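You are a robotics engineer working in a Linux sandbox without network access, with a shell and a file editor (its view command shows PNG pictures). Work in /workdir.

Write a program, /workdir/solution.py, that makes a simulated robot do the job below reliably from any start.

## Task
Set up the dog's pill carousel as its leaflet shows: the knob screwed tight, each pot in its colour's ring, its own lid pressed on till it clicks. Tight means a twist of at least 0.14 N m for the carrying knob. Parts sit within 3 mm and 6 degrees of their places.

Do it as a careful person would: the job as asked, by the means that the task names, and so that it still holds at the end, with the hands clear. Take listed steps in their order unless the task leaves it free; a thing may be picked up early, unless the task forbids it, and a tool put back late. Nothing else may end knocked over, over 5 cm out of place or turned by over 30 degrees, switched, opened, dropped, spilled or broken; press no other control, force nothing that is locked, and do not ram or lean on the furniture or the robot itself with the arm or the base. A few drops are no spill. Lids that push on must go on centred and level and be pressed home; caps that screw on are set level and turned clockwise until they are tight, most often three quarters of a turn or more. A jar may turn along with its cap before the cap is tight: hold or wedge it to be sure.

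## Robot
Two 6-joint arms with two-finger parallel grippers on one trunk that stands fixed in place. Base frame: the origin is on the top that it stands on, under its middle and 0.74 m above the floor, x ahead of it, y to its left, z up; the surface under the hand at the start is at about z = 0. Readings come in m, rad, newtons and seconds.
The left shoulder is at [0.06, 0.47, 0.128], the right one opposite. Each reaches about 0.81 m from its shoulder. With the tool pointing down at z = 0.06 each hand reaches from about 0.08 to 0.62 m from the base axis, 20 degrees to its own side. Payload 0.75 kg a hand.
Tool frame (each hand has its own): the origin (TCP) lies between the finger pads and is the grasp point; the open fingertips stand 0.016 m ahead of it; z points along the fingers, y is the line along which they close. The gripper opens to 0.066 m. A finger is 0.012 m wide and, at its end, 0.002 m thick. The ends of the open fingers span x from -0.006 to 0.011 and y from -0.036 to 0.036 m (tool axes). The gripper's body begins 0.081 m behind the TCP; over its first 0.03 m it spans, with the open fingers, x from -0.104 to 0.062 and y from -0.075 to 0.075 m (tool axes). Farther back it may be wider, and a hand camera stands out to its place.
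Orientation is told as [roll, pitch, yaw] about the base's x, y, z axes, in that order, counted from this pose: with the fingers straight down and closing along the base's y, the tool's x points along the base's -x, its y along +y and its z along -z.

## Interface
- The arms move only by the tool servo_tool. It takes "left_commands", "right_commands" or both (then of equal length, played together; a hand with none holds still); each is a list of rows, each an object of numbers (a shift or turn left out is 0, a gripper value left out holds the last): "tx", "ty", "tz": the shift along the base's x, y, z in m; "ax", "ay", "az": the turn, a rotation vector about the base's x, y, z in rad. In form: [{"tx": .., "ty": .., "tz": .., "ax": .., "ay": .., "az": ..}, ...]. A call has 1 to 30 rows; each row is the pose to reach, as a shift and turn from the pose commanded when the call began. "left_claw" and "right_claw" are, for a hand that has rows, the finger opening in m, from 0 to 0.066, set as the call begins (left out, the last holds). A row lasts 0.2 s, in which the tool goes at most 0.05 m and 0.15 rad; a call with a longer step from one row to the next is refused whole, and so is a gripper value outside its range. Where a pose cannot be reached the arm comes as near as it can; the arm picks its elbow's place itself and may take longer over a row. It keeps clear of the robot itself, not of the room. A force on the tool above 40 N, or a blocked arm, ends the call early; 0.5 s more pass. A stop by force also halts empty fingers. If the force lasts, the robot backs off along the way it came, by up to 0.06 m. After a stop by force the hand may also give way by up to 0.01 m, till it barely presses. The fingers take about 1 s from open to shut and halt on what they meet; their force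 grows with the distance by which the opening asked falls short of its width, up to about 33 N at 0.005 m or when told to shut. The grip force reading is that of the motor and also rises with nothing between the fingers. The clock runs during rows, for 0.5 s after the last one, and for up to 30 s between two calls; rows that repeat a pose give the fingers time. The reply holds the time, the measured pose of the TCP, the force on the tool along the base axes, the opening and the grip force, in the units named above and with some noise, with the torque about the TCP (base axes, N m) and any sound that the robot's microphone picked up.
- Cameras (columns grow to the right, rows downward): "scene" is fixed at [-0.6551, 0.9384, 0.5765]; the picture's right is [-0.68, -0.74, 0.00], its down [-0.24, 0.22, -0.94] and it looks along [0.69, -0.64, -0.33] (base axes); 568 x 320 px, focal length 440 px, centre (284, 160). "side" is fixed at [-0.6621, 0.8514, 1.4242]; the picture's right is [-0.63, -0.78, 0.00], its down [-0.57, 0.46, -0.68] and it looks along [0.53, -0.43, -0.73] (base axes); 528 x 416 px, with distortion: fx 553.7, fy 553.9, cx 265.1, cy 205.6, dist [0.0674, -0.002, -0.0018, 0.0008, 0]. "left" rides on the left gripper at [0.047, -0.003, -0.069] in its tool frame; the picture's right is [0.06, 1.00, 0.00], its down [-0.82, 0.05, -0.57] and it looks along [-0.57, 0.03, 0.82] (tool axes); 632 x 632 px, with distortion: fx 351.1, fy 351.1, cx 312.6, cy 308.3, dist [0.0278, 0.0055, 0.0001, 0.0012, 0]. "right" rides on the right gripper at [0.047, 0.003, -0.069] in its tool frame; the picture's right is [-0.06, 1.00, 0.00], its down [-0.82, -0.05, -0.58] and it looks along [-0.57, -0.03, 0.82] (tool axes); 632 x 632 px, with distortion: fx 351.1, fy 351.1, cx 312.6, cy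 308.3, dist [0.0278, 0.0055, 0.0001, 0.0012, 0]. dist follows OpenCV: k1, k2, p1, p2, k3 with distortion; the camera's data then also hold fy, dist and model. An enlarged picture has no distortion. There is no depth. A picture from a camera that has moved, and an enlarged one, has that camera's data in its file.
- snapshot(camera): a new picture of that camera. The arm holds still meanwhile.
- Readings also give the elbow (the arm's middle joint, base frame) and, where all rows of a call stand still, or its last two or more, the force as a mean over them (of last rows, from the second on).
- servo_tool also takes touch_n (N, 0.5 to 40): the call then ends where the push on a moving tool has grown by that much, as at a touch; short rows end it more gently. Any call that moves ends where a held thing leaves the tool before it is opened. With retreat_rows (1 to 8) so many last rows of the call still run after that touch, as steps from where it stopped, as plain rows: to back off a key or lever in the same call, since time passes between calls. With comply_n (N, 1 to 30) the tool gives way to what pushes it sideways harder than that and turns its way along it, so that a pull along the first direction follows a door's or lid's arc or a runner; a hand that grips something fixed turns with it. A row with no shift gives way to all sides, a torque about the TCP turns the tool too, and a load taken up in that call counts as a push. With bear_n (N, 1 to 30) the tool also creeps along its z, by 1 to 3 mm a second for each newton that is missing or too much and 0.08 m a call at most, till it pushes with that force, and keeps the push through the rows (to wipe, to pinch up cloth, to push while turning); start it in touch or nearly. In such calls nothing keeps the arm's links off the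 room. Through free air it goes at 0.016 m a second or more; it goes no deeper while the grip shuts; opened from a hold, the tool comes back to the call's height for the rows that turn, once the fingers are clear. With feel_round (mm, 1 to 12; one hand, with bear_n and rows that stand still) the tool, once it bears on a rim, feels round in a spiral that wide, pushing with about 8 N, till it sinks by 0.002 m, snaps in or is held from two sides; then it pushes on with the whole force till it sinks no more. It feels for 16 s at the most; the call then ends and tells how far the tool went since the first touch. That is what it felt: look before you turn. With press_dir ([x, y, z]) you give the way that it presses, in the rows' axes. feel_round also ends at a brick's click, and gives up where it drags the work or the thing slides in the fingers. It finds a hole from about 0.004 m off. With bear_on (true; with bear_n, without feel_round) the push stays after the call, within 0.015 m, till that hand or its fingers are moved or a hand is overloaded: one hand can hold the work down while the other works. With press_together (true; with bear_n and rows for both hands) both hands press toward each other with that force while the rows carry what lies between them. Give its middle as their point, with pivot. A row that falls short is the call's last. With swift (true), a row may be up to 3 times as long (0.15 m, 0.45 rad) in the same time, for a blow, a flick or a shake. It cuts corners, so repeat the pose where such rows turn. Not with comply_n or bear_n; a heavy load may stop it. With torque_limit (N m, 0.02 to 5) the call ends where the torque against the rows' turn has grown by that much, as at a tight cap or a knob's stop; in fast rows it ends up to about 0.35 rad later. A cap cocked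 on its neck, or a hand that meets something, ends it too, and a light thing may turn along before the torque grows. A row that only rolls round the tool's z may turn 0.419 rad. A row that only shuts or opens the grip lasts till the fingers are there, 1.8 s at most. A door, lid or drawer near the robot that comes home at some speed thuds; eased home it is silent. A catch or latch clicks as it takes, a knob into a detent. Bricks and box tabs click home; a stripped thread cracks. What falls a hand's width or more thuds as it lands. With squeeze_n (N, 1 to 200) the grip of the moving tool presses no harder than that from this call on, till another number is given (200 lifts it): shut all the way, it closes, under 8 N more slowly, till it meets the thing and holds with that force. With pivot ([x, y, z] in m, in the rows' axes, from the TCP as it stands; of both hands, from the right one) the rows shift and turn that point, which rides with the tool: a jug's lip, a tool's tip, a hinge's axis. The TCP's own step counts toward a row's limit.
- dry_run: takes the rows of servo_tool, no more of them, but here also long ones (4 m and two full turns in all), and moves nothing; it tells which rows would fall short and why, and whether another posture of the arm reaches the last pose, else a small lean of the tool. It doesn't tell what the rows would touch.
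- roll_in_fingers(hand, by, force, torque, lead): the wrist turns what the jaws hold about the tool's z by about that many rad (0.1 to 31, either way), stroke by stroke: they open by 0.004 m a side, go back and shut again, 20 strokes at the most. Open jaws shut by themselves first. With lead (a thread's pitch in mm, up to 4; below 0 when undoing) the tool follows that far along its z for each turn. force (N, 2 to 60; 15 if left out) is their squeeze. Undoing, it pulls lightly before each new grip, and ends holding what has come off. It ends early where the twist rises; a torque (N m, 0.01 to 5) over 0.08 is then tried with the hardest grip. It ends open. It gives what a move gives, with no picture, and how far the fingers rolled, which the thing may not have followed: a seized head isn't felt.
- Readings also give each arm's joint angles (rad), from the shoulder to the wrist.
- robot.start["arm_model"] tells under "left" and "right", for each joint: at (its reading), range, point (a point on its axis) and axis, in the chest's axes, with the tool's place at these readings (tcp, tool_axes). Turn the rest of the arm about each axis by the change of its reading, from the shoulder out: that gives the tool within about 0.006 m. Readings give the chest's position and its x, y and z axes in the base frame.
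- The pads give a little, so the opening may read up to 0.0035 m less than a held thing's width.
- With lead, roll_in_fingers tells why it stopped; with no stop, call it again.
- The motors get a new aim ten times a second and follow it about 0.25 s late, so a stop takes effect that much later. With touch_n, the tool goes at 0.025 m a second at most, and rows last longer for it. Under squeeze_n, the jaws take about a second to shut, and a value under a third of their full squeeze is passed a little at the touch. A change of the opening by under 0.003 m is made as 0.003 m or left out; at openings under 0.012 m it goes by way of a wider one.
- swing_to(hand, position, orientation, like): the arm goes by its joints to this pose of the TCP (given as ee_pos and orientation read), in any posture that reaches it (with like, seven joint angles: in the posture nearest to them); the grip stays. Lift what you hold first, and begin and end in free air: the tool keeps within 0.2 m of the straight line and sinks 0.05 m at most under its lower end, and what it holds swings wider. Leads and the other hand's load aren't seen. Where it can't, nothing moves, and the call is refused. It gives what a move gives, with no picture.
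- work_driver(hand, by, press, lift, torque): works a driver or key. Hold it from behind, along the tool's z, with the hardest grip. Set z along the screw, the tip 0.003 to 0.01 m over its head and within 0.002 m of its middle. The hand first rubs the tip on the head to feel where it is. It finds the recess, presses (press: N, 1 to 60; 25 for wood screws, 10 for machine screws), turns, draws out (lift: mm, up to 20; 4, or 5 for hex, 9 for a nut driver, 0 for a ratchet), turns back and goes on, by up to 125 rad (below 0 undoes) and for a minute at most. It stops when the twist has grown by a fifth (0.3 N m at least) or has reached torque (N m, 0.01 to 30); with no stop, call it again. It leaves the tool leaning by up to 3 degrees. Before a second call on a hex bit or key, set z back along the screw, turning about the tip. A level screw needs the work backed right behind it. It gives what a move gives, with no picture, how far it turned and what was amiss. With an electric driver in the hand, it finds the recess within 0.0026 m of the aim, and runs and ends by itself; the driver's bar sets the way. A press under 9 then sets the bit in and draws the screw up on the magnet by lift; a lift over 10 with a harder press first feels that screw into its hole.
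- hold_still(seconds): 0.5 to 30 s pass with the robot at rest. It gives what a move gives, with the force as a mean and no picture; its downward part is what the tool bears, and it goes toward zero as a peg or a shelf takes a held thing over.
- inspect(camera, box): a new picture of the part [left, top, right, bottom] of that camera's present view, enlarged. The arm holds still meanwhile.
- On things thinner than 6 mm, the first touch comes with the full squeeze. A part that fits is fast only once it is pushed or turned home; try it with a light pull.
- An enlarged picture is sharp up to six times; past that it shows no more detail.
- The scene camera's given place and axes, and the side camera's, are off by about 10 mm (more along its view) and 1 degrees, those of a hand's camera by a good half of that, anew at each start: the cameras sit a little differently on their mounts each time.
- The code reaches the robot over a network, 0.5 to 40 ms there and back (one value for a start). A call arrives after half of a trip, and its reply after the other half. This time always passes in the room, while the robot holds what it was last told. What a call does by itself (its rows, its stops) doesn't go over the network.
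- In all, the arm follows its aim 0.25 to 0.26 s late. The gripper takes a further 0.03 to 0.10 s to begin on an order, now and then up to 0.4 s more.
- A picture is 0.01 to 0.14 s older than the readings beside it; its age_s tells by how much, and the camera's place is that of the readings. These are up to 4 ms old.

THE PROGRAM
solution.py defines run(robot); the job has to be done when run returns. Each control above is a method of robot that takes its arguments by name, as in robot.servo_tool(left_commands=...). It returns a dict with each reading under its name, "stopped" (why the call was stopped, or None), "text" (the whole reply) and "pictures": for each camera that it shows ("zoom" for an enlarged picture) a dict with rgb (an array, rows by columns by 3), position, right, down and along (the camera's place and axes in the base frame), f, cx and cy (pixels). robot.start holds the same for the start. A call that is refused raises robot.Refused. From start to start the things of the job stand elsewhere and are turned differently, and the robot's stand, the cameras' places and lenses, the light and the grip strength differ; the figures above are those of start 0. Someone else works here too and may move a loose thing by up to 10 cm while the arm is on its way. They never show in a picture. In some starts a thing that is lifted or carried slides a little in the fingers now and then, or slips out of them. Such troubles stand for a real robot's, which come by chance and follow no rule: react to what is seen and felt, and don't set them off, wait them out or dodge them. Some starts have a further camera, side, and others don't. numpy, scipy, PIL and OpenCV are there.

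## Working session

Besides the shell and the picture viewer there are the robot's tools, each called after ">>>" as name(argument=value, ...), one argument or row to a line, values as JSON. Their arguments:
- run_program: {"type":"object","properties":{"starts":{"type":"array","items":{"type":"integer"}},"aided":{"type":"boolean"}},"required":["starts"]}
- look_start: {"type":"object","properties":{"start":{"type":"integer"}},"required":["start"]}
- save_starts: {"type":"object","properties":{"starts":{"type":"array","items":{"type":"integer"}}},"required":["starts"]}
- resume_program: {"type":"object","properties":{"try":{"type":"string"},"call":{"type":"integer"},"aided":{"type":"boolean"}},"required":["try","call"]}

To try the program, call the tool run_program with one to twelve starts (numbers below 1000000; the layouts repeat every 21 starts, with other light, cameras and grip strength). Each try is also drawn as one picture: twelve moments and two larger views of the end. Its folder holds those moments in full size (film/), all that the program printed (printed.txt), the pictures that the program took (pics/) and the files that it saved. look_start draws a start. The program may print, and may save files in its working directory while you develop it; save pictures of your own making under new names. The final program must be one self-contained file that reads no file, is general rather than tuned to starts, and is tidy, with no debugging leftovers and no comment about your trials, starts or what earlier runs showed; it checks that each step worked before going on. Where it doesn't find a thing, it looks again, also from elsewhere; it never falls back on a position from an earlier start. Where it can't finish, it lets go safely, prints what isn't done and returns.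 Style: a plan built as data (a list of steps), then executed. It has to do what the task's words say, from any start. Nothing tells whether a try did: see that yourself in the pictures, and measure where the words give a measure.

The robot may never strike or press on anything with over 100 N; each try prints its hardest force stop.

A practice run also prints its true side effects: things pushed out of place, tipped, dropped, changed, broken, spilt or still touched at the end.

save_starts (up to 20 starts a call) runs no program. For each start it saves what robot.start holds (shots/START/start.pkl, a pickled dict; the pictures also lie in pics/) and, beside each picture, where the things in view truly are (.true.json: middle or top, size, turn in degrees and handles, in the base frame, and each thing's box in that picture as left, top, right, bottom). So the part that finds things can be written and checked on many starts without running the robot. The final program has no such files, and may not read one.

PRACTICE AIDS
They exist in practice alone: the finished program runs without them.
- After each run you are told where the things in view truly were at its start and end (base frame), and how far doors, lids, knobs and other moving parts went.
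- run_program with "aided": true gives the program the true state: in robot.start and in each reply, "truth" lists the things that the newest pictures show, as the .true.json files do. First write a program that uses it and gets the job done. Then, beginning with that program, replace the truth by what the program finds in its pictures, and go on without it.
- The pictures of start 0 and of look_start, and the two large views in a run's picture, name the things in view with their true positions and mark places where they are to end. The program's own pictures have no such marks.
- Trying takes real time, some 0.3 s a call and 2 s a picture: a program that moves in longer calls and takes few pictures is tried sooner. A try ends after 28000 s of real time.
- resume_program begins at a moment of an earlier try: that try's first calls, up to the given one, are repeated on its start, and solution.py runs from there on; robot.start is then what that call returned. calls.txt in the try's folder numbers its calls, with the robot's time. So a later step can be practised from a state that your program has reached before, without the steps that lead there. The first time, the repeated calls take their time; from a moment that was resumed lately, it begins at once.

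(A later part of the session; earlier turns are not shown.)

```bash
cd /workdir && cat src/p5* src/p6*
```

```text
# ------------------------------------------------------------------------------ getting about

BASE_DOUBT = [0.02] * 3 + [0.1] * 3
DRAWN_IN = [-0.16, 1.7, 0, 1.6]
# Where a hand looks from to cover its side of the table: azimuth and radius from the shoulder, height, lean.
SWEEP = np.array([(-0.3, 0.2, 0.27, 0.3), (0.35, 0.3, 0.3, 0.1), (0.95, 0.36, 0.28, 0.1),
                  (0.8, 0.22, 0.27, 0.3), (1.6, 0.24, 0.27, 0.3)])


class Robot:
    """Both arms at the bench: moving clear of things, and looking for them."""

    def __init__(self, robot):
        self.arms = [Arm(robot, side) for side in ("left", "right")]
        self.bench = Bench([arm.shoulder for arm in self.arms])
        self.dice = np.random.default_rng(0)

    def other(self, arm):
        return self.arms[arm is self.arms[0]]

    def nearest_first(self, point):
        return sorted(self.arms, key=lambda arm: norm(point - arm.shoulder))

    def gap(self, arm, tools, points, part):
        """For each tool pose, how far these points of the hand stay from everything but the table and the part."""
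        return np.minimum(self.bench.clearance(tools, points, [part]), arm.guard_gap(tools, points))

    def room(self, arm, tools):
        """Clearance of the hand and its load from things and from the layer over the table, at each tool pose."""
        points = [BODY_POINTS, both_fingers(arm.width)]
        if arm.load:
            points += [placed(arm.in_hand, rim_points(profile, 10)) for profile in SHAPES[arm.load.kind]]
        points = np.vstack(points)
        return np.minimum(self.gap(arm, tools, points, arm.load), lowest(tools, points) - 0.02)

    def routes(self, arm, ends):
        """Joint paths between two tool poses: ever higher arcs, then drawn in, then by way of some third posture."""
        first, last = arm.inverse(ends)

        def tops(heights):
            return np.clip(arm.inverse(np.array(list(map(raised, ends, heights)))), JOINT_LOW, JOINT_HIGH)

        for height in (0, 0.08, 0.11, 0.14, 0.18, 0.23):
            yield np.array([first, *tops(np.maximum(height - ends[:, 2, 3], 0)), last])
        up, down = tops(np.maximum(0.15 - ends[:, 2, 3], 0))
        yield np.array([first, up, np.r_[up[0], DRAWN_IN, up[5]], np.r_[down[0], DRAWN_IN, down[5]], down, last])
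        for _ in range(80):
            up, down = tops(self.dice.uniform(0, 0.1, 2))
            via = up + (down - up) * self.dice.random(6) + self.dice.normal(0, 0.15, 6)
            yield np.array([first, up, np.clip(via, JOINT_LOW, JOINT_HIGH), down, last])

    def travel(self, arm, goal):
        """Take the hand to a pose, by the first route that keeps clear of everything."""
        ends = np.array([arm.pose, goal])
        at_ends = self.room(arm, ends)
        best = (-np.inf, None)
        for k, route in enumerate(self.routes(arm, ends)):
            path = arm.spaced(route, 0.015)
            tools = arm.forward(path)
            away = norm((tools[:, None] - ends)[..., :2, 3], axis=2)
            spare = (self.room(arm, tools) - np.minimum((at_ends - 0.002 + 0.3 * away).min(1), 0.025)).min()
            best = max(best, (spare, path), key=lambda option: option[0])
            if spare >= 0:
                break
        if k > 5: log('  route', k, round(best[0], 4), at_ends.round(3), arm.inverse(ends).round(2).tolist())
        if best[0] < -0.012:
            raise Trouble(f"the {arm.side} arm has no clear way")
        arm.follow(best[1][1:])

    def park(self, arm):
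        """Lift the hand and swing it aside, out of the other arm's way."""
        goal = pose(arm.shoulder * [1, 1, 0] + [0.25, 0, 0.24], hand_axes(0, 0))
        if arm.miss(goal) > 0.04:
            self.travel(arm, goal)

    def viewpoints(self, arm, target, distances, leans):
        """Clear tool poses within reach, from which the target shows between the fingers."""
        ray = arm.camera[:3, :3] @ unit([0, -0.3, 1])
        yaw, lean, distance = (grid.ravel() for grid in np.meshgrid(YAWS[::2], leans, distances))
        axes = hand_axes(yaw, lean)
        tools = pose(target - (axes @ (arm.camera[:3, 3] + distance[:, None] * ray)[..., None])[..., 0], axes)
        tools = tools[arm.reaches(tools) & ((axes @ ray)[:, 2] < -0.6) & (tools[:, 2, 3] > 0.09)]
        return tools[self.room(arm, tools) > 0.025] if len(tools) else tools

    def sweep(self, arm, stray=0):
        """Pictures from high up that cover the arm's side of the table."""
        self.park(self.other(arm))
        for azimuth, radius, height, lean in SWEEP + stray * self.dice.uniform(-1, 1, SWEEP.shape) * [0.3, 0.03, 0.02, 0.2]:
            axes = about(2, azimuth * arm.inward)
            self.travel(arm, pose(arm.shoulder * [1, 1, 0] + axes @ [radius, 0, height], axes @ hand_axes(0, lean)))
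            yield arm.look()

    def views_of(self, point, distance, count):
        """Pictures of a place on the table from several sides, the handiest first."""
        arm = self.nearest_first(point)[0]
        self.park(self.other(arm))
        tools = self.viewpoints(arm, point * [1, 1, 0], [distance], (0.6, 0.4, 0.2, 0, -0.2))
        for _ in range(count):
            if len(tools):
                chosen = tools[norm(arm.inverse(tools) - arm.q, axis=1).argmin()]
                tools = tools[tools[:, :3, 1] @ chosen[:3, 1] < 0.3]
                self.travel(arm, chosen)
                yield arm.look()

    def search(self, point):
        """Pictures for finding a lost thing: of the place where it was, then of the whole table."""
        if point is not None:
            yield from self.views_of(point, 0.3, 3)
        for arm in self.arms if point is None else self.nearest_first(point):
            yield from self.sweep(arm, stray=1)

    def find(self, part):
        """Look for a part; near where it was last seen, it may have fallen."""
        for view in self.search(part.last_seen):
            fit = self.bench.spot(view, part, fallen=part.last_seen is not None)
            if fit:
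                part.pose = fit.pose
                log('  found', part, part.middle.round(3), part.pose[:3, 2].round(2), round(fit.support, 2))
                return
        raise Trouble(f"{part} is not to be seen")

    def spot_base(self, view):
        """Fit the base wherever it shows in the picture."""
        guess = view.search_base()
        fit = None if guess is None else view.fit(self.bench.carousel(), guess, BASE_DOUBT, 0.02)
        return fit if fit and fit.support > 0.35 and fit.count > 150 else None

    def find_base(self):
        for view in self.search(self.bench.base[:3, 3]):
            fit = self.spot_base(view)
            if fit:
                self.bench.move_base(level(fit.pose))
                log('  found base', fit.pose[:3, 3].round(3), round(fit.support, 2))
                return
        raise Trouble("the base is not to be seen")

    def calibrate(self, arm):
        """Look at the base from many postures, and solve for the arm's errors. Returns the base's pose."""
        self.park(self.other(arm))
        sightings = []

        def note(view):
            fit = self.spot_base(view)
            if fit:
                sightings.append(sighting(view, fit))
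                arm.errors, base, misfit = solve_errors(arm, sightings)
                self.bench.move_base(base)
                self.bench.map_table(view)
                log('calib', arm.side, round(fit.support, 2), round(misfit, 2), base[:2, 3].round(4), arm.q.round(2))
            return fit

        for _ in range(16):
            if not sightings:
                if not (note(arm.look()) or any(map(note, self.sweep(arm))) or any(map(note, self.sweep(arm, stray=1)))):
                    raise Trouble("the base is not to be seen")
            tools = self.viewpoints(arm, self.bench.base[:3, 3], (0.19, 0.25, 0.33), np.arange(-0.6, 0.9, 0.2))
            joints = arm.inverse(tools) * [1, 1, 1, 1, 1, 0.4]
            used = np.array([q for q, _, _ in sightings]) * [1, 1, 1, 1, 1, 0.4]
            self.travel(arm, tools[norm(joints[:, None] - used, axis=2).min(1).argmax()])
            if not note(arm.look()):
                any(map(note, self.sweep(arm)))
            if len(sightings) >= 9:
                arm.calibrated = True
                return self.bench.base
        raise Trouble(f"the {arm.side} arm could not be calibrated")

    def agree(self, bases):
        """No arm can tell the offset of its own waist; choose both so that they see the base at one place."""
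        def turned(offsets):
            return [pose(arm.shoulder, about(2, offset)) @ pose(-arm.shoulder) @ bases[arm]
                    for arm, offset in zip(self.arms, offsets)]

        def misfit(offsets):
            left, right = turned(offsets)
            return np.r_[untwist(inv(left) @ right)[[0, 1, 5]] / [0.001, 0.001, 0.004], offsets / ERROR_DOUBT[0]]

        best = least_squares(misfit, np.zeros(2))
        log('agree', best.x, best.cost)
        if best.cost > 15:
            return False
        for arm, offset in zip(self.arms, best.x):
            arm.errors[0] += offset
        self.bench.move_base(turned(best.x)[1])
        return True

    def calibrate_arms(self):
        """Calibrate each arm, and once more if they disagree, as they do when the base is moved in between."""
        bases = {}
        for arm in self.arms * 2:
            bases[arm] = self.calibrate(arm)
            if len(bases) == 2 and self.agree(bases):
                return

    def survey(self):
        """Look the table over, and note where it is bare and where the loose parts are."""
        self.bench.bare[:] = 0
        best = {}
        for arm in self.arms[::-1]:
            for view in self.sweep(arm):
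                self.bench.map_table(view)
                for key, part in self.bench.parts.items():
                    fit = None if part.seated else self.bench.spot(view, part)
                    if fit and fit.support * fit.count ** 0.25 > best.get(key, 0):
                        best[key], part.pose = fit.support * fit.count ** 0.25, fit.pose
        for part in self.bench.parts.values():
            if part.pose is None:
                with suppress(Trouble):
                    self.find(part)
        log(self.bench.base[:3, 3].round(4), [(str(p), None if p.pose is None else p.middle.round(3).tolist()) for p in self.bench.parts.values()])
# ------------------------------------------------------------------------------ handling

PAD = np.array([0.0, 0.0, 0.01])
HOVER = 0.045
# Where parts are gripped: how far up their axis, and how wide they are there.
HOLDS = {"pot": (0.022, 0.036), "lid": (0.0085, 0.0424), "knob": (0.067, 0.0316), "shaft": (0.036, 0.016)}
SPINS = pose(rotation=about(2, YAWS))
HELD_DOUBT = np.array([0.0015, 0.001, 0.004, 0.01, 0.06, 1e-4])


def leans_round(best, spread, step, weight):
    """Angles between a grip and its part's axis, each with a penalty that grows from the best one on."""
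    offsets = sorted(np.arange(-round(spread / step), round(spread / step) + 1) * step, key=abs)
    return [(way * (best + offset), weight * abs(offset)) for offset in offsets for way in ((-1, 1) if best else (1,))]


SEATING_LEANS = leans_round(0, 0.48, 0.08, 4)
STANDING_LEANS = leans_round(0, 0.88, 0.08, 4)
RIGHTING_LEANS = leans_round(1.0, 0.4, 0.1, 2)
LYING_LEANS = leans_round(np.pi / 2, 0.6, 0.15, 2)
TURNING_LEANS = leans_round(0.75 * np.pi, 0.1, 0.05, 2)

Move = namedtuple("Move", "cost arm span pick put seating", defaults=(None,) * 5)
NO_MOVE = Move(np.inf)


def cheapest(moves):
    return min(moves, key=lambda move: move.cost)


def grip_on(hold, lean):
    """The tool's pose in a part's frame; the fingers close along the part's y axis."""
    height, pad = HOLDS[hold][0], PAD
    if hold in ("pot", "lid"):
        height, pad = height + 0.007 * abs(np.sin(lean)), PAD + [TIP[0], 0, 0]
        if abs(lean) > 0.65 * np.pi:
            height = HEIGHT[hold] - height
    return pose(UP * height, hand_axes(0, lean)) @ pose(-pad)


class Handler(Robot):
    """Choosing grips, and picking and putting parts by eye."""

    def cost(self, arm, tools, part, span, margin):
        """How awkward each tool pose is for taking or leaving a part; infinite where it is impossible.

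        The margin is the room that is wanted beside the fingers. Poses that have been tried before cost more.
        """
        cost = np.full(len(tools), np.inf)
        good = (np.abs(tools[:, 2, 1]) < 0.52) & (lowest(tools, BODY_POINTS) > 0.01)
        good &= (lowest(tools, both_fingers(span + 0.016)) > 0) & arm.reaches(tools) & arm.reaches(raised(tools, 0.02))
        if good.any():
            tools, q = tools[good], arm.inverse(tools[good])
            body = np.minimum(self.gap(arm, tools, BODY_POINTS, part), lowest(tools, BODY_POINTS))
            fingers = self.gap(arm, tools, both_fingers(span + 0.005), part)
            cramped = np.maximum(1 - body / 0.025, 0) ** 2 + np.maximum(1 - fingers / margin, 0) ** 2
            strained = 3 * np.maximum(0.75 - q[:, 2], 0) + 2 * np.maximum(0.5 - q[:, 4], 0) + 0.02 * q[:, 5] ** 2
            repeated = sum(norm(steps(earlier, tools) / np.repeat([0.015, 0.3], 3), axis=1) < 1 for earlier in part.tried)
            cost[good] = (np.where((body > 0.002) & (fingers > 0), 0, np.inf)
                          + 3 * cramped + strained + 3 * np.abs(tools[:, 2, 1]) + repeated)
        return cost

    def put_cost(self, arm, puts, part, span, seating):
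        """At a ring, the camera is best outside the base, from where it sees the other rings."""
        cost = self.cost(arm, puts, part, span, 0.008 if seating else 0.015)
        if seating and part.kind != "knob":
            cost += 0.5 - 0.5 * puts[:, :3, 0] @ self.bench.base[:3, :3] @ unit(part.seat[:3, 3] * [1, 1, 0])
        return cost

    def opening_for(self, arm, tool, part, span):
        """The opening that leaves the fingers as far from the part as from anything else."""
        def slack(opening):
            fingers = both_fingers(opening)
            sunk = abs(tool[2, 1]) > 0.1 and lowest(tool, fingers) < 0.0005
            return min((opening - span) / 2, self.gap(arm, tool[None], fingers, part)[0], 0 if sunk else 1)

        return max(np.minimum(span + np.arange(0.006, 0.031, 0.002), OPEN), key=slack)

    def plan(self, arm, part, goals, leans, hold, seating=False):
        """The easiest way for the arm to take the part and bring it to one of these poses."""
        best, span = NO_MOVE, HOLDS[hold][1]
        for lean, penalty in leans:
            if penalty < best.cost and len(goals):
                grips = SPINS @ grip_on(hold, lean)
                picks, puts = part.pose @ grips, np.vstack([goal @ grips for goal in goals])
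                taking = penalty + self.cost(arm, picks, part, span, 0.02)
                if taking.min() < best.cost:
                    leaving = self.put_cost(arm, puts, part, span, seating)
                    best = cheapest([best, Move(taking.min() + leaving.min(), arm, span, picks[taking.argmin()],
                                                puts[leaving.argmin()], seating)])
        return best

    def best_at_seat(self, part):
        """The arm and the tool pose with which the part's seat is easiest to work on."""
        best, span = NO_MOVE, HOLDS[part.kind][1]
        for lean, penalty in SEATING_LEANS[:1] if part.kind == "knob" else SEATING_LEANS:
            puts = self.bench.base @ part.seat @ SPINS @ grip_on(part.kind, lean)
            for arm in self.arms if penalty < best.cost else []:
                cost = penalty + self.put_cost(arm, puts, part, span, True)
                best = cheapest([best, Move(cost.min(), arm, span, None, puts[cost.argmin()], True)])
        return best

    def stands(self, part, arms):
        """Poses in which the part can be stood on the table, within reach of these arms."""
        return pose(self.bench.free_spots(part, [arm.shoulder for arm in arms], RADIUS[part.kind]))

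    def beds(self, part, arm):
        """Poses in which the part can be laid on its side, such that the arm can stand it up from there."""
        return [lying(part.kind, spot, heading(spot - arm.shoulder) + angle)
                for spot in self.bench.free_spots(part, [arm.shoulder], 0.04) for angle in (-1.6, 1.6)]

    def choose(self, part, bother):
        """The part's next move: to its seat, or to where it is easier to take, if that is worth the bother."""
        ideal, kind = self.best_at_seat(part), part.kind
        if not ideal.arm:
            return NO_MOVE
        log('  ideal', ideal.arm.side, round(ideal.cost, 2))

        def to_stand(leans):
            return cheapest(self.plan(arm, part, self.stands(part, [arm, ideal.arm]), leans, kind) for arm in self.arms)

        def to_bed(leans, hold):
            return cheapest(self.plan(arm, part, self.beds(part, arm), leans, hold) for arm in self.arms)

        if tilt(part.pose) > 0.75 * np.pi:
            return to_bed(TURNING_LEANS, kind)
        if tilt(part.pose) > 0.25 * np.pi:
            move, extra = to_stand(RIGHTING_LEANS), 3 * bother
            other = to_bed(LYING_LEANS, "shaft" if kind == "knob" else kind) if move.cost > extra else NO_MOVE
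        else:
            leans = SEATING_LEANS[:1] if kind == "knob" else SEATING_LEANS
            move = cheapest(self.plan(arm, part, [self.bench.base @ part.seat], leans, kind, True) for arm in self.arms)
            extra = ideal.cost + bother
            other = to_stand(STANDING_LEANS) if move.cost > extra else NO_MOVE
        return other if other.cost + extra < move.cost else move

    def fetch(self, part):
        """Take a part in a grip that can seat it; it may have to be stood up or brought nearer first."""
        for bother in (0.8, 2, 4, 8, 16):
            if part.pose is None:
                self.find(part)
            if on_table(part.kind, part.pose):
                part.pose = resting(part.kind, part.pose)
            move = self.choose(part, bother)
            if not move.arm:
                break
            log(part, 'direct' if move.seating else 'relay', move.arm.side, round(move.cost, 2), 'lean', np.arccos(np.clip(-move.pick[:3, 2] @ part.pose[:3, 2], -1, 1)).round(2), 'at', part.middle.round(3), 'to', move.put[:3, 3].round(3), 'q', move.arm.inverse(np.array([move.pick, move.put])).round(2).tolist(), 't', move.arm.reply['clock'])
            self.pick(part, move)
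            if move.seating:
                return move
            self.set_down(move.arm, move.put)
        part.lose()
        raise Trouble(f"there is no good grip on {part}")

    def refit(self, view, part, search):
        """Bring a loose part's pose up to date; it has to be about where it was."""
        doubt = doubt_of(part.kind, part.pose, 0.005)
        fit = view.fit(part.solids(), part.pose, doubt, search, self.bench.solids([part]))
        log('  refit', round(fit.support, 2), fit.count, (untwist(inv(part.pose) @ fit.pose) * 1000).round(1))
        if fit.support < 0.35:
            fit = self.bench.spot(view, part)
            if not fit:
                part.lose()
                raise Trouble(f"{part} is not where it was")
            if norm(fit.pose[:3, 3] - part.pose[:3, 3]) > 0.015 or fit.pose[:3, 2] @ part.pose[:3, 2] < 0.95:
                part.pose = fit.pose
                raise Trouble(f"{part} has moved")
            fit = view.fit(part.solids(), pose(fit.pose[:3, 3], part.pose[:3, :3]), doubt, 0.003)
        part.pose = fit.pose

    def glance(self, view, without):
        """Note any other loose parts that show nearby in the picture, as they may have been moved."""
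        for part in self.bench.parts.values():
            fit = None if part.seated or part in without else self.bench.spot(view, part)
            if fit and fit.support > 0.65 and norm(fit.pose[:2, 3] - view.tool[:2, 3]) < 0.15:
                if part.pose is None or norm(fit.pose[:3, 3] - part.pose[:3, 3]) > 0.008: log('  glance', part, None if part.pose is None else part.pose[:3, 3].round(3), fit.pose[:3, 3].round(3), round(fit.support, 2))
                part.pose = fit.pose

    def pick(self, part, move):
        arm, relative = move.arm, inv(part.pose) @ move.pick
        part.tried += [move.pick, move.put]
        self.park(self.other(arm))
        arm.claw(self.opening_for(arm, move.pick, part, move.span))
        self.travel(arm, raised(move.pick, HOVER))
        view = arm.look()
        self.refit(view, part, 0.012)
        self.glance(view, [part])
        if self.bench.clearance((part.pose @ relative)[None], both_fingers(arm.opening), [part]) < -0.002:
            raise Trouble(f"something is in the way of {part}")
        arm.settle(raised(part.pose @ relative, 0.03), (arm.opening - move.span) / 7, 3)
        arm.slide(raised(part.pose @ relative, 0.005))
        self.refit(arm.look(), part, 0.004)
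        arm.settle(part.pose @ relative, 0.001, 4)
        log('  at grip', (untwist(inv(part.pose @ relative) @ arm.pose) * 1000).round(1), round(arm.opening, 3))
        if arm.miss(part.pose @ relative) > 0.004:
            raise Trouble(f"the hand does not get to {part}")
        if not arm.grip(move.span):
            raise Trouble(f"the fingers missed {part}")
        view = arm.look()
        self.refit(view, part, 0.003)
        arm.load, arm.in_hand = part, inv(view.tool) @ part.pose
        arm.slide(raised(arm.pose, 0.025))
        self.check_load(arm, arm.look())

    def check_load(self, arm, view):
        """Measure how the part lies in the fingers."""
        part = arm.load
        guess, others = view.tool @ arm.in_hand, self.bench.solids([part])
        fit = view.fit(part.solids(), guess, [1e-4] * 3 + [1e-3] * 3, 0.0005, others)
        loose = view.fit(part.solids(), guess, HELD_DOUBT, 0.004, others)
        if max(fit.support, loose.support) < 0.35:
            loose = view.fit(part.solids(), guess, 3 * HELD_DOUBT, 0.01, others)
        log('  held', round(fit.support, 2), round(loose.support, 2), fit.count, (untwist(inv(guess) @ loose.pose) * 1000).round(1), arm.width)
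        if loose.support > fit.support + 0.25:
            fit = loose
            arm.in_hand = inv(view.tool) @ fit.pose
            log('  SLID')
        part.pose = view.tool @ arm.in_hand
        if not arm.holding or (fit.support < 0.15 and fit.count > 20):
            raise Trouble(f"{part} has slipped")

    def check_base(self, view, search=0.004, without=()):
        """Bring the base's pose up to date. It may have turned a little, but has to be about where it was."""
        base, body = self.bench.base, self.bench.carousel(without)
        others = self.bench.loose() + [solid for part in without if part.seated for solid in part.solids(part.pose)]
        fit = view.fit(body, base, [0.003, 0.003, 0.001, 0.004, 0.004, 0.02], search, others)
        log('  base', round(fit.support, 2), fit.count, (untwist(inv(base) @ fit.pose) * 1000).round(1))
        if fit.support < 0.4:
            guesses = base @ pose(rotation=about(2, np.linspace(-0.6, 0.3, 7)))
            fits = [view.fit(body, guess, [0.01, 0.01, 0.001, 0.004, 0.004, 0.1], 0.012, others) for guess in guesses]
            fit = max([fit] + fits, key=lambda option: option.support)
            log('  base again', round(fit.support, 2), fit.count, (untwist(inv(base) @ fit.pose) * 1000).round(1))
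        if fit.support < 0.28:
            raise Trouble("the base is not where it was")
        self.bench.move_base(fit.pose)

    @staticmethod
    def aligned(arm, goal):
        """The tool pose, nearest to the present one, that brings the held part into the goal's place and axis."""
        now = arm.pose @ arm.in_hand
        return pose(goal[:3, 3], swing(now[:3, 2], goal[:3, 2]) @ now[:3, :3]) @ inv(arm.in_hand)

    def let_go(self, arm):
        """Open the fingers as far as there is room, and lift them straight off the part."""
        part, arm.load = arm.load, None
        log('  before', (arm.pose[:3, 3] * 1000).round(1))
        arm.relax()
        held = arm.pose
        part.pose = held @ arm.in_hand
        arm.claw(self.opening_for(arm, held, part, arm.span))
        log('  let go', (held[:3, 3] * 1000).round(1), (untwist(inv(held) @ arm.pose) * 1000).round(1), round(arm.opening, 3))
        arm.follow(arm.inverse(np.array([raised(held, height) for height in (0.002, 0.015, 0.03, HOVER)])), 0.007)
        log('  lifted', (untwist(inv(raised(held, HOVER)) @ arm.pose) * 1000).round(1))

    def set_down(self, arm, put):
        """Put the held part on the table."""
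        part = arm.load
        spot = resting(part.kind, put @ arm.in_hand)
        self.travel(arm, raised(put, 0.03))
        view = arm.look()
        self.check_load(arm, view)
        self.glance(view, [part])
        if self.bench.clearance(spot[None], np.vstack([rim_points(p, 12) for p in SHAPES[part.kind]]), [part]) < 0.002:
            raise Trouble(f"the place meant for {part} is taken")
        goal = self.aligned(arm, spot)
        arm.settle(raised(goal, 0.006), 0.002)
        arm.slide(raised(goal, -0.002), free=False)
        log('  down', (untwist(inv(goal) @ arm.pose) * 1000).round(1), arm.reply[arm.side + '_contact_force'])
        self.let_go(arm)
        part.pose = resting(part.kind, part.pose)
```

```bash
cd /workdir && cat src/p7* dev/hooks.py dev/core.py dev/build.py dev/pp.py dev/ed.py dev/show.py
```

```text
# ------------------------------------------------------------------------------ the job

# How far above its place a part first meets its seat, and where it comes to rest before it is pressed or screwed.
ENTRY = {"pot": RING_TOP - BASE_TOP, "lid": LID_DEPTH, "knob": STUD_TOP - BASE_TOP}
REST = {"pot": 0.0, "lid": 0.002, "knob": 0.0073}
EASY_REACH = 0.555
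PITCH = 0.00125
ROLL_LIMIT = 2.7
TIGHT = 0.14
WRIST_FRICTION = 0.08
ATTEMPTS = 5


def is_home(offset):
    return norm(offset[:2]) < 0.0022 and offset[2] < 0.0024 and norm(offset[3:5]) < 0.07


class Job(Handler):
    """The steps of the plan. Each checks its own result, raises Trouble if that is not right, and can be repeated."""

    shaken = True

    def hover_over(self, part):
        """Bring the handiest hand over a part's seat. Returns that move."""
        move = self.best_at_seat(part)
        if not move.arm:
            raise Trouble(f"no hand gets to the place of {part}")
        self.park(self.other(move.arm))
        self.travel(move.arm, raised(move.put, HOVER))
        return move

    def draw_base_near(self):
        """If the base stands too far off, hook the shut fingers into its nearest ring and draw it in."""
        bench = self.bench
        for _ in range(3):
            shoulder = self.nearest_first(bench.base[:3, 3])[0].shoulder
            way = (shoulder - bench.base[:3, 3]) * [1, 1, 0]
            if norm(way) < EASY_REACH:
                return
            pulls = about(2, np.array([0, -0.25, 0.25, -0.5, 0.5])) @ unit(way) * (norm(way) - EASY_REACH + 0.02)
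            room = [min(distance_to(solid, bench.base[:3, 3] + pull) for solid in bench.loose()) for pull in pulls]
            pull = pulls[np.minimum(room, BASE_RADIUS + 0.02).argmax()]
            pot = min((bench.parts["pot", colour] for colour in COLOURS),
                      key=lambda part: -(bench.base @ part.seat)[:3, 3] @ pull)
            move = self.hover_over(pot)
            arm, relative = move.arm, inv(bench.base) @ raised(move.put, -0.011)
            self.check_base(arm.look(), 0.012)
            hook, slack = bench.base @ relative, 0.012 * unit(pull)
            arm.claw(0)
            arm.settle(raised(hook, 0.015), 0.002)
            arm.slide(hook)
            arm.slide(pose(pull + slack) @ hook, free=False)
            arm.slide(pose(pull) @ hook, free=False)
            arm.slide(raised(pose(pull) @ hook, HOVER))
            arm.claw(OPEN)
            self.find_base()
        raise Trouble("the base does not come nearer")

    def insert(self, part):
        """Fetch a part and lower it into its seat. Returns the arm, which still holds it."""
        move = self.fetch(part)
        arm, entry, rest = move.arm, ENTRY[part.kind], REST[part.kind]
        self.travel(arm, raised(move.put, entry + 0.035))
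        self.line_up(arm, entry + 0.012, 0.003, search=0.012)
        arm.heard = ""
        for _ in range(3):
            goal = self.line_up(arm, entry + 0.003, 0.0008)
            arm.slide(raised(goal, max(entry - 0.006, rest - 0.001)), 0.004, free=False)
            log('  enter', ((arm.pose - goal)[:3, 3] * 1000).round(1), arm.reply[arm.side + '_contact_force'])
            arm.sink(7)
            log('  rest', ((arm.pose - goal)[:3, 3] * 1000).round(1), arm.reply[arm.side + '_contact_force'])
            if (arm.pose - goal)[2, 3] > rest + 0.0015:
                arm.feel_in()
                log('  felt', ((arm.pose - goal)[:3, 3] * 1000).round(1), arm.reply[arm.side + '_contact_force'])
                arm.sink(7)
                log('  rest', ((arm.pose - goal)[:3, 3] * 1000).round(1), arm.reply[arm.side + '_contact_force'])
            if (arm.pose - goal)[2, 3] < rest + 0.002 or "snap" in arm.heard:
                return arm
            arm.slide(raised(arm.pose, entry + 0.008 - (arm.pose - goal)[2, 3]))
        raise Trouble(f"{part} does not go in")

    def line_up(self, arm, height, within, search=0.004):
        """Bring the held part that high over its seat, by eye. Returns the tool pose that seats it."""
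        view = arm.look()
        self.check_load(arm, view)
        self.check_base(view, search)
        goal = self.aligned(arm, self.bench.base @ arm.load.seat)
        arm.settle(raised(goal, height), within, 5)
        log('  over', ((arm.pose - goal)[:3, 3] * 1000).round(1))
        return goal

    def release(self, arm):
        arm.load.seated = True
        self.let_go(arm)
        self.bench.move_base(self.bench.base)

    def offset(self, view, part):
        """How a seated part lies against its place, along and about its axes; None if the picture does not tell."""
        self.check_base(view, 0.008, [part])
        seat, others = self.bench.base @ part.seat, self.bench.solids([part])
        fit = view.fit(part.solids(), part.pose, [0.001, 0.001, 0.002, 0.03, 0.03, 1e-4], 0.003, others)
        if fit.support < 0.6:
            askew = max((view.fit(part.solids(), raised(part.pose, lift), [0.004] * 3 + [0.15, 0.15, 1e-4], 0.008, others)
                         for lift in (0, 0.005, 0.011)), key=lambda option: option.support)
            log('  askew?', round(fit.support, 2), round(askew.support, 2), (untwist(inv(seat) @ askew.pose) * 1000).round(1))
            fit = askew if askew.support > max(fit.support + 0.25, 0.5) else fit
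        log('  seat', part, round(fit.support, 2), fit.count, (untwist(inv(seat) @ fit.pose) * 1000).round(1))
        return untwist(inv(seat) @ fit.pose) if fit.support > 0.25 else None

    def examine(self, arm, part):
        """A seated part's offset, as seen from where the hand is, or else from other sides."""
        for view in chain([arm.look()], self.views_of(part.middle, 0.2, 3)):
            offset = self.offset(view, part)
            if offset is not None:
                return offset
        part.lose()
        raise Trouble(f"{part} is not in its place")

    def unseat(self, part, offset):
        """Note that a part has to be taken up again from where it has stuck."""
        part.seated, part.pose = False, self.bench.base @ part.seat @ twist(offset)
        raise Trouble(f"{part} sits askew")

    # ---- the knob

    def fit_knob(self, knob):
        if not knob.seated:
            arm = self.insert(knob)
            knob.lift = REST["knob"]
            self.stroke(arm, knob, WRIST_FRICTION)
            self.release(arm)
        self.tighten(knob)

    @staticmethod
    def screw(arm, knob, pace, count, **options):
        """Roll the wrist clockwise in so many rows, following the thread down. Tells whether it was stopped."""
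        before = arm.command[5]
        rolls = np.unique(np.minimum(before + pace * np.arange(1, count + 1), ROLL_LIMIT))
        rows = np.tile(arm.command, (len(rolls), 1))
        rows[:, 5] = rolls
        sinking = pose(np.outer(before - rolls, UP * PITCH / (2 * np.pi)))
        stopped = arm.servo(arm.inverse(sinking @ arm.forward(rows)), **options)
        knob.lift -= (arm.command[5] - before) * PITCH / (2 * np.pi)
        log('  turn', arm.q[5].round(2), arm.reply[arm.side + '_contact_force'], arm.reply[arm.side + '_moment'], 'lift', round(knob.lift * 1000, 1))
        if stopped and "torque" not in stopped:
            raise Trouble(f"the {arm.side} arm was stopped: {stopped}")
        return bool(stopped)

    def stroke(self, arm, knob, friction):
        """Turn the held knob to the end of the wrist's range; tells whether it got tight before that.

        Where the twist rises, it goes on in small steps. The knob is tight when the twist is well above
        what is asked, or stays above that for so long that the base must be turning along.
        """
        while arm.command[5] < ROLL_LIMIT - 0.01:
            if self.screw(arm, knob, 0.14 if knob.lift > 0.002 else 0.06, MOST_ROWS, torque_limit=0.2):
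                twists = []
                while arm.command[5] < ROLL_LIMIT - 0.01 and (len(twists) < 6 or np.median(twists[-5:]) > TIGHT):
                    self.screw(arm, knob, 0.008, 2)
                    twists.append(arm.torque - friction)
                    if twists[-1] > 2.5 * TIGHT or len(twists) > 45:
                        return True
        return False

    def tighten(self, knob):
        """Turn the knob down its thread, stroke by stroke."""
        arm, frictions = self.nearest_first(knob.middle)[0], [WRIST_FRICTION]

        def grip():
            q = arm.inverse(knob.pose @ grip_on("knob", 0))
            return arm.forward(np.r_[q[:5], -ROLL_LIMIT])

        def measure():
            offset = self.offset(arm.look(), knob)
            knob.lift = max(knob.lift if offset is None else offset[2], 0)
            self.bench.move_base(self.bench.base)

        self.park(self.other(arm))
        arm.claw(0.05)
        self.travel(arm, raised(grip(), 0.03))
        measure()
        for _ in range(14):
            arm.follow(arm.inverse(grip()), 0.045)
            frictions.append(abs(arm.torque))
            measure()
            arm.settle(grip(), 0.001, 3)
            if not arm.grip(HOLDS["knob"][1]):
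                knob.lose()
                raise Trouble("the knob is not on its stud")
            tight = self.stroke(arm, knob, max(np.median(frictions), WRIST_FRICTION))
            arm.relax()
            arm.claw(0.05)
            self.bench.move_base(self.bench.base)
            if tight:
                arm.slide(raised(arm.pose, 0.03))
                measure()
                if knob.lift > 0.0025:
                    raise Trouble("the knob jams above its seat")
                knob.lift = 0.0
                return
        raise Trouble("the knob does not get tight")

    # ---- pots and lids

    def seat_pot(self, pot):
        if pot.seated:
            arm = self.hover_over(pot).arm
        else:
            arm = self.insert(pot)
            self.release(arm)
        offset = self.examine(arm, pot)
        if not is_home(offset):
            self.unseat(pot, offset)

    def close_lid(self, lid):
        if lid.seated:
            arm = self.hover_over(lid).arm
        else:
            arm = self.insert(lid)
            self.press_home(arm, lid, (12, 16, 20, 24))
            self.release(arm)
        offset = self.examine(arm, lid)
        if not (lid.clicked and is_home(offset)) and (lid.clicked or offset[2] < 0.006):
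            offset = self.examine(self.push_on(lid, offset), lid)
        if not lid.clicked and offset[2] > 0.004:
            self.unseat(lid, offset)
        if not (lid.clicked and is_home(offset)):
            raise Trouble(f"{lid} is not home")

    @staticmethod
    def press_home(arm, lid, forces):
        """Bear down harder and harder, until a click is heard or the hand has sunk farther than the lid can."""
        start = arm.pose
        with suppress(Trouble):
            for force in forces:
                if "snap" in arm.heard or (start - arm.pose)[2, 3] > 0.004 + lid.lift:
                    break
                arm.press(force)
                log('  press', force, ((arm.pose - start)[:3, 3] * 1000).round(1), arm.reply[arm.side + '_contact_force'], arm.reply[arm.side + '_moment'])
        lid.clicked |= "snap" in arm.heard

    def push_on(self, lid, offset):
        """Press on a lid with the shut fingertips, at its high side if it is tilted. Returns the arm."""
        arm = self.hover_over(lid).arm
        self.check_base(arm.look(), 0.008, [lid])
        side = np.clip(0.12 * np.array([-offset[4], offset[3]]), -0.01, 0.01)
        top = placed(self.bench.base @ lid.seat @ twist(offset), np.array([[*side, HEIGHT["lid"]]]))[0]
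        goal = pose(top, arm.pose[:3, :3]) @ pose(-TIP)
        arm.claw(0)
        arm.settle(raised(goal, 0.008), 0.001)
        arm.heard, lid.lift = "", 0.002 + max(offset[2], 0)
        arm.slide(raised(goal, -0.001), 0.004, free=False)
        self.press_home(arm, lid, (6, 10, 14) if lid.clicked else (10, 16, 22, 27, 32, 36))
        lid.lift = 0.0
        arm.relax()
        arm.slide(raised(arm.pose, HOVER))
        arm.claw(OPEN)
        return arm

    # ---- running the plan

    @staticmethod
    def back_off(arm):
        """Take an arm in hand and lift it clear. It keeps what it carries, and lets go of anything else."""
        arm.reset()
        if arm.load and not arm.holding:
            arm.load.pose = arm.pose @ arm.in_hand
            arm.load.lose()
            arm.load = None
        if not arm.load and arm.opening < arm.width - 0.008:
            arm.claw(min(arm.width + 0.008, OPEN))
        if arm.pose[2, 3] < 0.12:
            arm.slide(raised(arm.pose, 0.04))
        if not arm.load:
            arm.claw(OPEN)

    def put_aside(self, arm):
        """Put what the hand holds on open table, by touch."""
        part = arm.load
        goals = [*self.stands(part, [arm]), *(self.beds(part, arm) if part.kind == "knob" else [])]
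        puts = np.vstack([goal @ SPINS for goal in goals]) @ inv(arm.in_hand)
        costs = self.put_cost(arm, puts, part, arm.span, False)
        self.travel(arm, raised(puts[np.lexsort((puts[:, 2, 2], costs))[0]], 0.02))
        arm.lower_to_touch()
        self.let_go(arm)
        part.pose = resting(part.kind, part.pose)

    def recover(self):
        """Lift the hands clear, make sure of the base, and put down what is still held."""
        for arm in self.arms:
            self.back_off(arm)
        if all(arm.calibrated for arm in self.arms):
            with suppress(Trouble):
                self.find_base()
        for arm in self.arms:
            if arm.load:
                self.put_aside(arm)

    def stand_back(self):
        for arm in self.arms:
            self.park(arm)

    def perform(self, step):
        """Do a step, recovering and trying again after whatever goes wrong; tells whether it got done."""
        for _ in range(ATTEMPTS):
            try:
                log('STEP', step.name, _dump(self, step.name))
                if self.shaken:
                    self.recover()
                self.shaken = True
                step.action(self, *(self.bench.parts[key] for key in step.parts))
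                self.shaken = False
                return True
            except Exception as trouble:
                print(f"{step.name}: {trouble}")
                log('TROUBLE', step.name, str(trouble)[:150], max(arm.reply['clock'] for arm in self.arms), '' if isinstance(trouble, Trouble) else __import__('traceback').format_exc())
        return False


Step = namedtuple("Step", "name action parts needs", defaults=((), None))
PLAN = [
    Step("calibrate the arms", Job.calibrate_arms),
    Step("survey the table", Job.survey, (), "calibrate the arms"),
    Step("have the base within reach", Job.draw_base_near, (), "survey the table"),
    Step("screw the knob tight", Job.fit_knob, [("knob", "grey")], "survey the table"),
    *(Step(f"seat the {c} pot", Job.seat_pot, [("pot", c)], "survey the table") for c in COLOURS),
    *(Step(f"press the {c} lid on", Job.close_lid, [("lid", c)], f"seat the {c} pot") for c in COLOURS),
    *(Step(f"check the {c} pot and lid", Job.close_lid, [("lid", c)], f"press the {c} lid on") for c in COLOURS),
    Step("take the hands clear", Job.stand_back),
]


def run(robot):
    job, undone = Job(robot), []
    for step in PLAN:
        if step.needs in undone or not job.perform(step):
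            undone.append(step.name)
    print("Not done: " + "; ".join(undone) if undone else "The pill carousel is set up.")
    log('END', undone)
import pickle as _pickle
_out, _jobs, _calls = [], [], [0]
def log(*a):
    if not _out: _out.append(open('out.txt','w')); np.set_printoptions(linewidth=200,suppress=True)
    if a[0]=='  pic': print(f'  #{a[1]}',end='',file=_out[0])
    else: print(*a,file=_out[0],flush=True)
def _state(job):
    B=job.bench; key={id(p):k for k,p in B.parts.items()}
    arms=[dict({k:getattr(a,k) for k in 'mount shoulder lengths errors calibrated opening in_hand span command lead band way'.split()},load=key.get(id(a.load)),reply={k:v for k,v in a.reply.items() if k not in('pictures','text','truth','arm_model')}) for a in job.arms]
    return dict(arms=arms,base=B.base,backdrop=B.backdrop,bare=B.bare,parts={k:dict(vars(p)) for k,p in B.parts.items()},shaken=job.shaken)
def _restore(job,s):
    B=job.bench; B.base,B.backdrop,B.bare,job.shaken=s['base'],s['backdrop'],s['bare'],s['shaken']
    for k,d in s['parts'].items(): vars(B.parts[k]).update(d)
    for a,d in zip(job.arms,s['arms']): vars(a).update(d); a.load=B.parts.get(d['load'])
def _dump(job,tag):
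    if job is not None: _jobs[:]=[job]
    if _jobs and _calls[0]>=0:
        with open('states.pkl','ab') as f: _pickle.dump((_calls[0],tag,_state(_jobs[0])),f)
    return _calls[0]
class _Counted:
    def __init__(s,robot): s._r=robot; s.start=robot.start; s.Refused=robot.Refused
    def __getattr__(s,k):
        def call(**kw):
            _calls[0]+=1
            return getattr(s._r,k)(**kw)
        return call
_run=run
def run(robot): _run(_Counted(robot))
import glob,pickle,time,os
_log=[None]
def log(*a):
    if os.path.basename(os.getcwd()) in('dev','workdir'): print(*a); return
    if _log[0] is None: _log[0]=open('out.txt','w')
    print(*a,file=_log[0],flush=True)
for _f in sorted(glob.glob('/workdir/src/p*.py')): exec(compile(open(_f).read(),_f,'exec'))
_log0=log; exec(open('/workdir/dev/hooks.py').read())
if os.path.basename(os.getcwd()) in('dev','workdir'): log=_log0; _calls[0]=-1
np.set_printoptions(linewidth=200,suppress=True)
import json
def loadpic(f):
    p=json.load(open(f[:-4]+'.json')); p['rgb']=cv2.imread(f)[:,:,::-1].copy(); return p
class Replay:
    def __init__(s,n): s.start=pickle.load(open(f'/workdir/shots/{n}/start.pkl','rb')) if os.path.exists(f'/workdir/shots/{n}') else None
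    def snapshot(s,camera): return {'pictures':{camera:s.pic}}
def overlay(v,solids,col=(0,255,255),im=None,k=1):
    if im is None: im=cv2.resize((v.image*255).astype(np.uint8),None,fx=k,fy=k,interpolation=cv2.INTER_CUBIC)
    for s in solids:
        p,_=v.outline(s)
        if len(p): cv2.polylines(im,[((v.pixels(p)*k+(k-1)/2)*16).round().astype(np.int32)],True,col,1,cv2.LINE_AA,4)
    return im
def states(run):
    out=[]
    with open(f'/workdir/runs/{run}/states.pkl','rb') as f:
        while True:
            try: out.append(pickle.load(f))
            except Exception: return out
def startof(run): return int(run.split('start')[1].split('_')[0])
def job_at(run,s):
    R=Job(Replay(startof(run) if startof(run)<100 else startof(run)%21)); _restore(R,s)
    return R
def replay(run,call):
    """(job, arm, view) as they were at the picture of that call"""
    n,side,s=next(x for x in states(run) if x[0]==call and x[1] in('left','right'))
    R=job_at(run,s); arm=R.arms[side=='right']; arm.robot.pic=loadpic(f'/workdir/runs/{run}/pics/{call:03d}_{side}.png')
    return R,arm,arm.look()
def rep(arm,tag=''):
    r=arm.reply; s=arm.side
    log(' ',tag,'t',r['clock'],'p',(arm.pose[:3,3]*1000).round(1),'F',r[s+'_contact_force'],'M',r[s+'_moment'],'w',arm.width,r['stopped'],r.get('heard'))
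def resumed(robot,run,call):
    """rebuild the controller at a resumed moment (a STEP line's call number)"""
    s=[x for x in states(run) if x[0]==call][-1][2]
    R=job_at(run,s); _calls[0]=0; _jobs[:]=[R]
    for a in R.arms: a.robot=_Counted(robot); a.reply=robot.start if a.side+'_ee_pos' in robot.start else a.reply
    return R
"""build.py [final]: concatenate src into solution.py; the dev build keeps the log lines"""
import glob,re,sys,ast
final=len(sys.argv)>1
text='\n\n\n'.join(open(f).read().strip('\n') for f in sorted(glob.glob('/workdir/src/p*.py')))+'\n'
if final:
    text=''.join(l for l in text.splitlines(True) if not re.search(r'(^|\W)log\(',l))
else:
    text+='\n\n'+open('/workdir/dev/hooks.py').read()
ast.parse(text)
open('/workdir/solution.py','w').write(text)
print(len(text.splitlines()),'lines; longest',max(map(len,text.splitlines())))
"""pp.py RUN t0 t1 [film files]: sheet of the program's pictures between two robot times"""
import sys,glob,cv2
from show import sheet
def pics(name):
    run=glob.glob(f'/workdir/runs/{name}')[0]
    fs=sorted((int(f.split('/')[-1].split('_')[0]),f) for f in glob.glob(run+'/pics/*.png')); fs=[f for n,f in fs if n>0]
    calls=[l.split() for l in open(run+'/calls.txt') if 'snapshot' in l]
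    calls=calls[len(calls)-len(fs):]
    return run,[(int(c[0]),float(c[1]),f) for c,f in zip(calls,fs)]
if __name__=='__main__':
    run,P=pics(sys.argv[1]); lo,hi=float(sys.argv[2]),float(sys.argv[3])
    P=[p for p in P if lo<=p[1]<=hi]
    extra=[f'{run}/film/{x}' for x in sys.argv[4:]]
    ims=[cv2.imread(f)[:,:,::-1] for f in [p[2] for p in P]+extra]
    sheet(ims,cols=3 if len(ims)<7 else 4,size=520 if len(ims)<7 else 400,labels=[f'{p[0]} {p[1]}s {p[2].split("/")[-1]}' for p in P]+sys.argv[4:])
def sub(f,a,b,n=1):
    import glob
    f=glob.glob(f'/workdir/src/{f}*.py')[0]
    s=open(f).read(); assert s.count(a)>=1,(f,a); assert n==0 or s.count(a)==n,(f,a,s.count(a)); open(f,'w').write(s.replace(a,b))
def between(f,a,b,new):
    """replace from the start of a up to (not including) b"""
    import glob
    f=glob.glob(f'/workdir/src/{f}*.py')[0]
    s=open(f).read(); assert s.count(a)==1,(f,a,s.count(a)); i=s.index(a); j=len(s) if b is None else s.index(b,i+1); open(f,'w').write(s[:i]+new+s[j:])
import numpy as np,cv2,pickle,sys
def sheet(ims,out='/workdir/dev/t.png',cols=4,size=480,labels=None):
    t=[]
    for i,im in enumerate(ims):
        k=size/max(im.shape[:2]); im=cv2.resize(np.ascontiguousarray(im),None,fx=k,fy=k,interpolation=cv2.INTER_AREA)
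        if im.ndim==2: im=np.dstack([im]*3)
        im=cv2.copyMakeBorder(im[:,:,::-1],0,size-im.shape[0],0,size-im.shape[1],0)
        cv2.putText(im,str(labels[i] if labels else i),(4,16),0,.5,(255,255,0),1,cv2.LINE_AA); t.append(im)
    cols=min(cols,len(t))
    while len(t)%cols: t.append(t[0]*0)
    cv2.imwrite(out,np.vstack([np.hstack(t[i:i+cols]) for i in range(0,len(t),cols)]))
```

```bash
cd /workdir && python dev/build.py && python -c "import solution"
```

```text
1811 lines; longest 342
```

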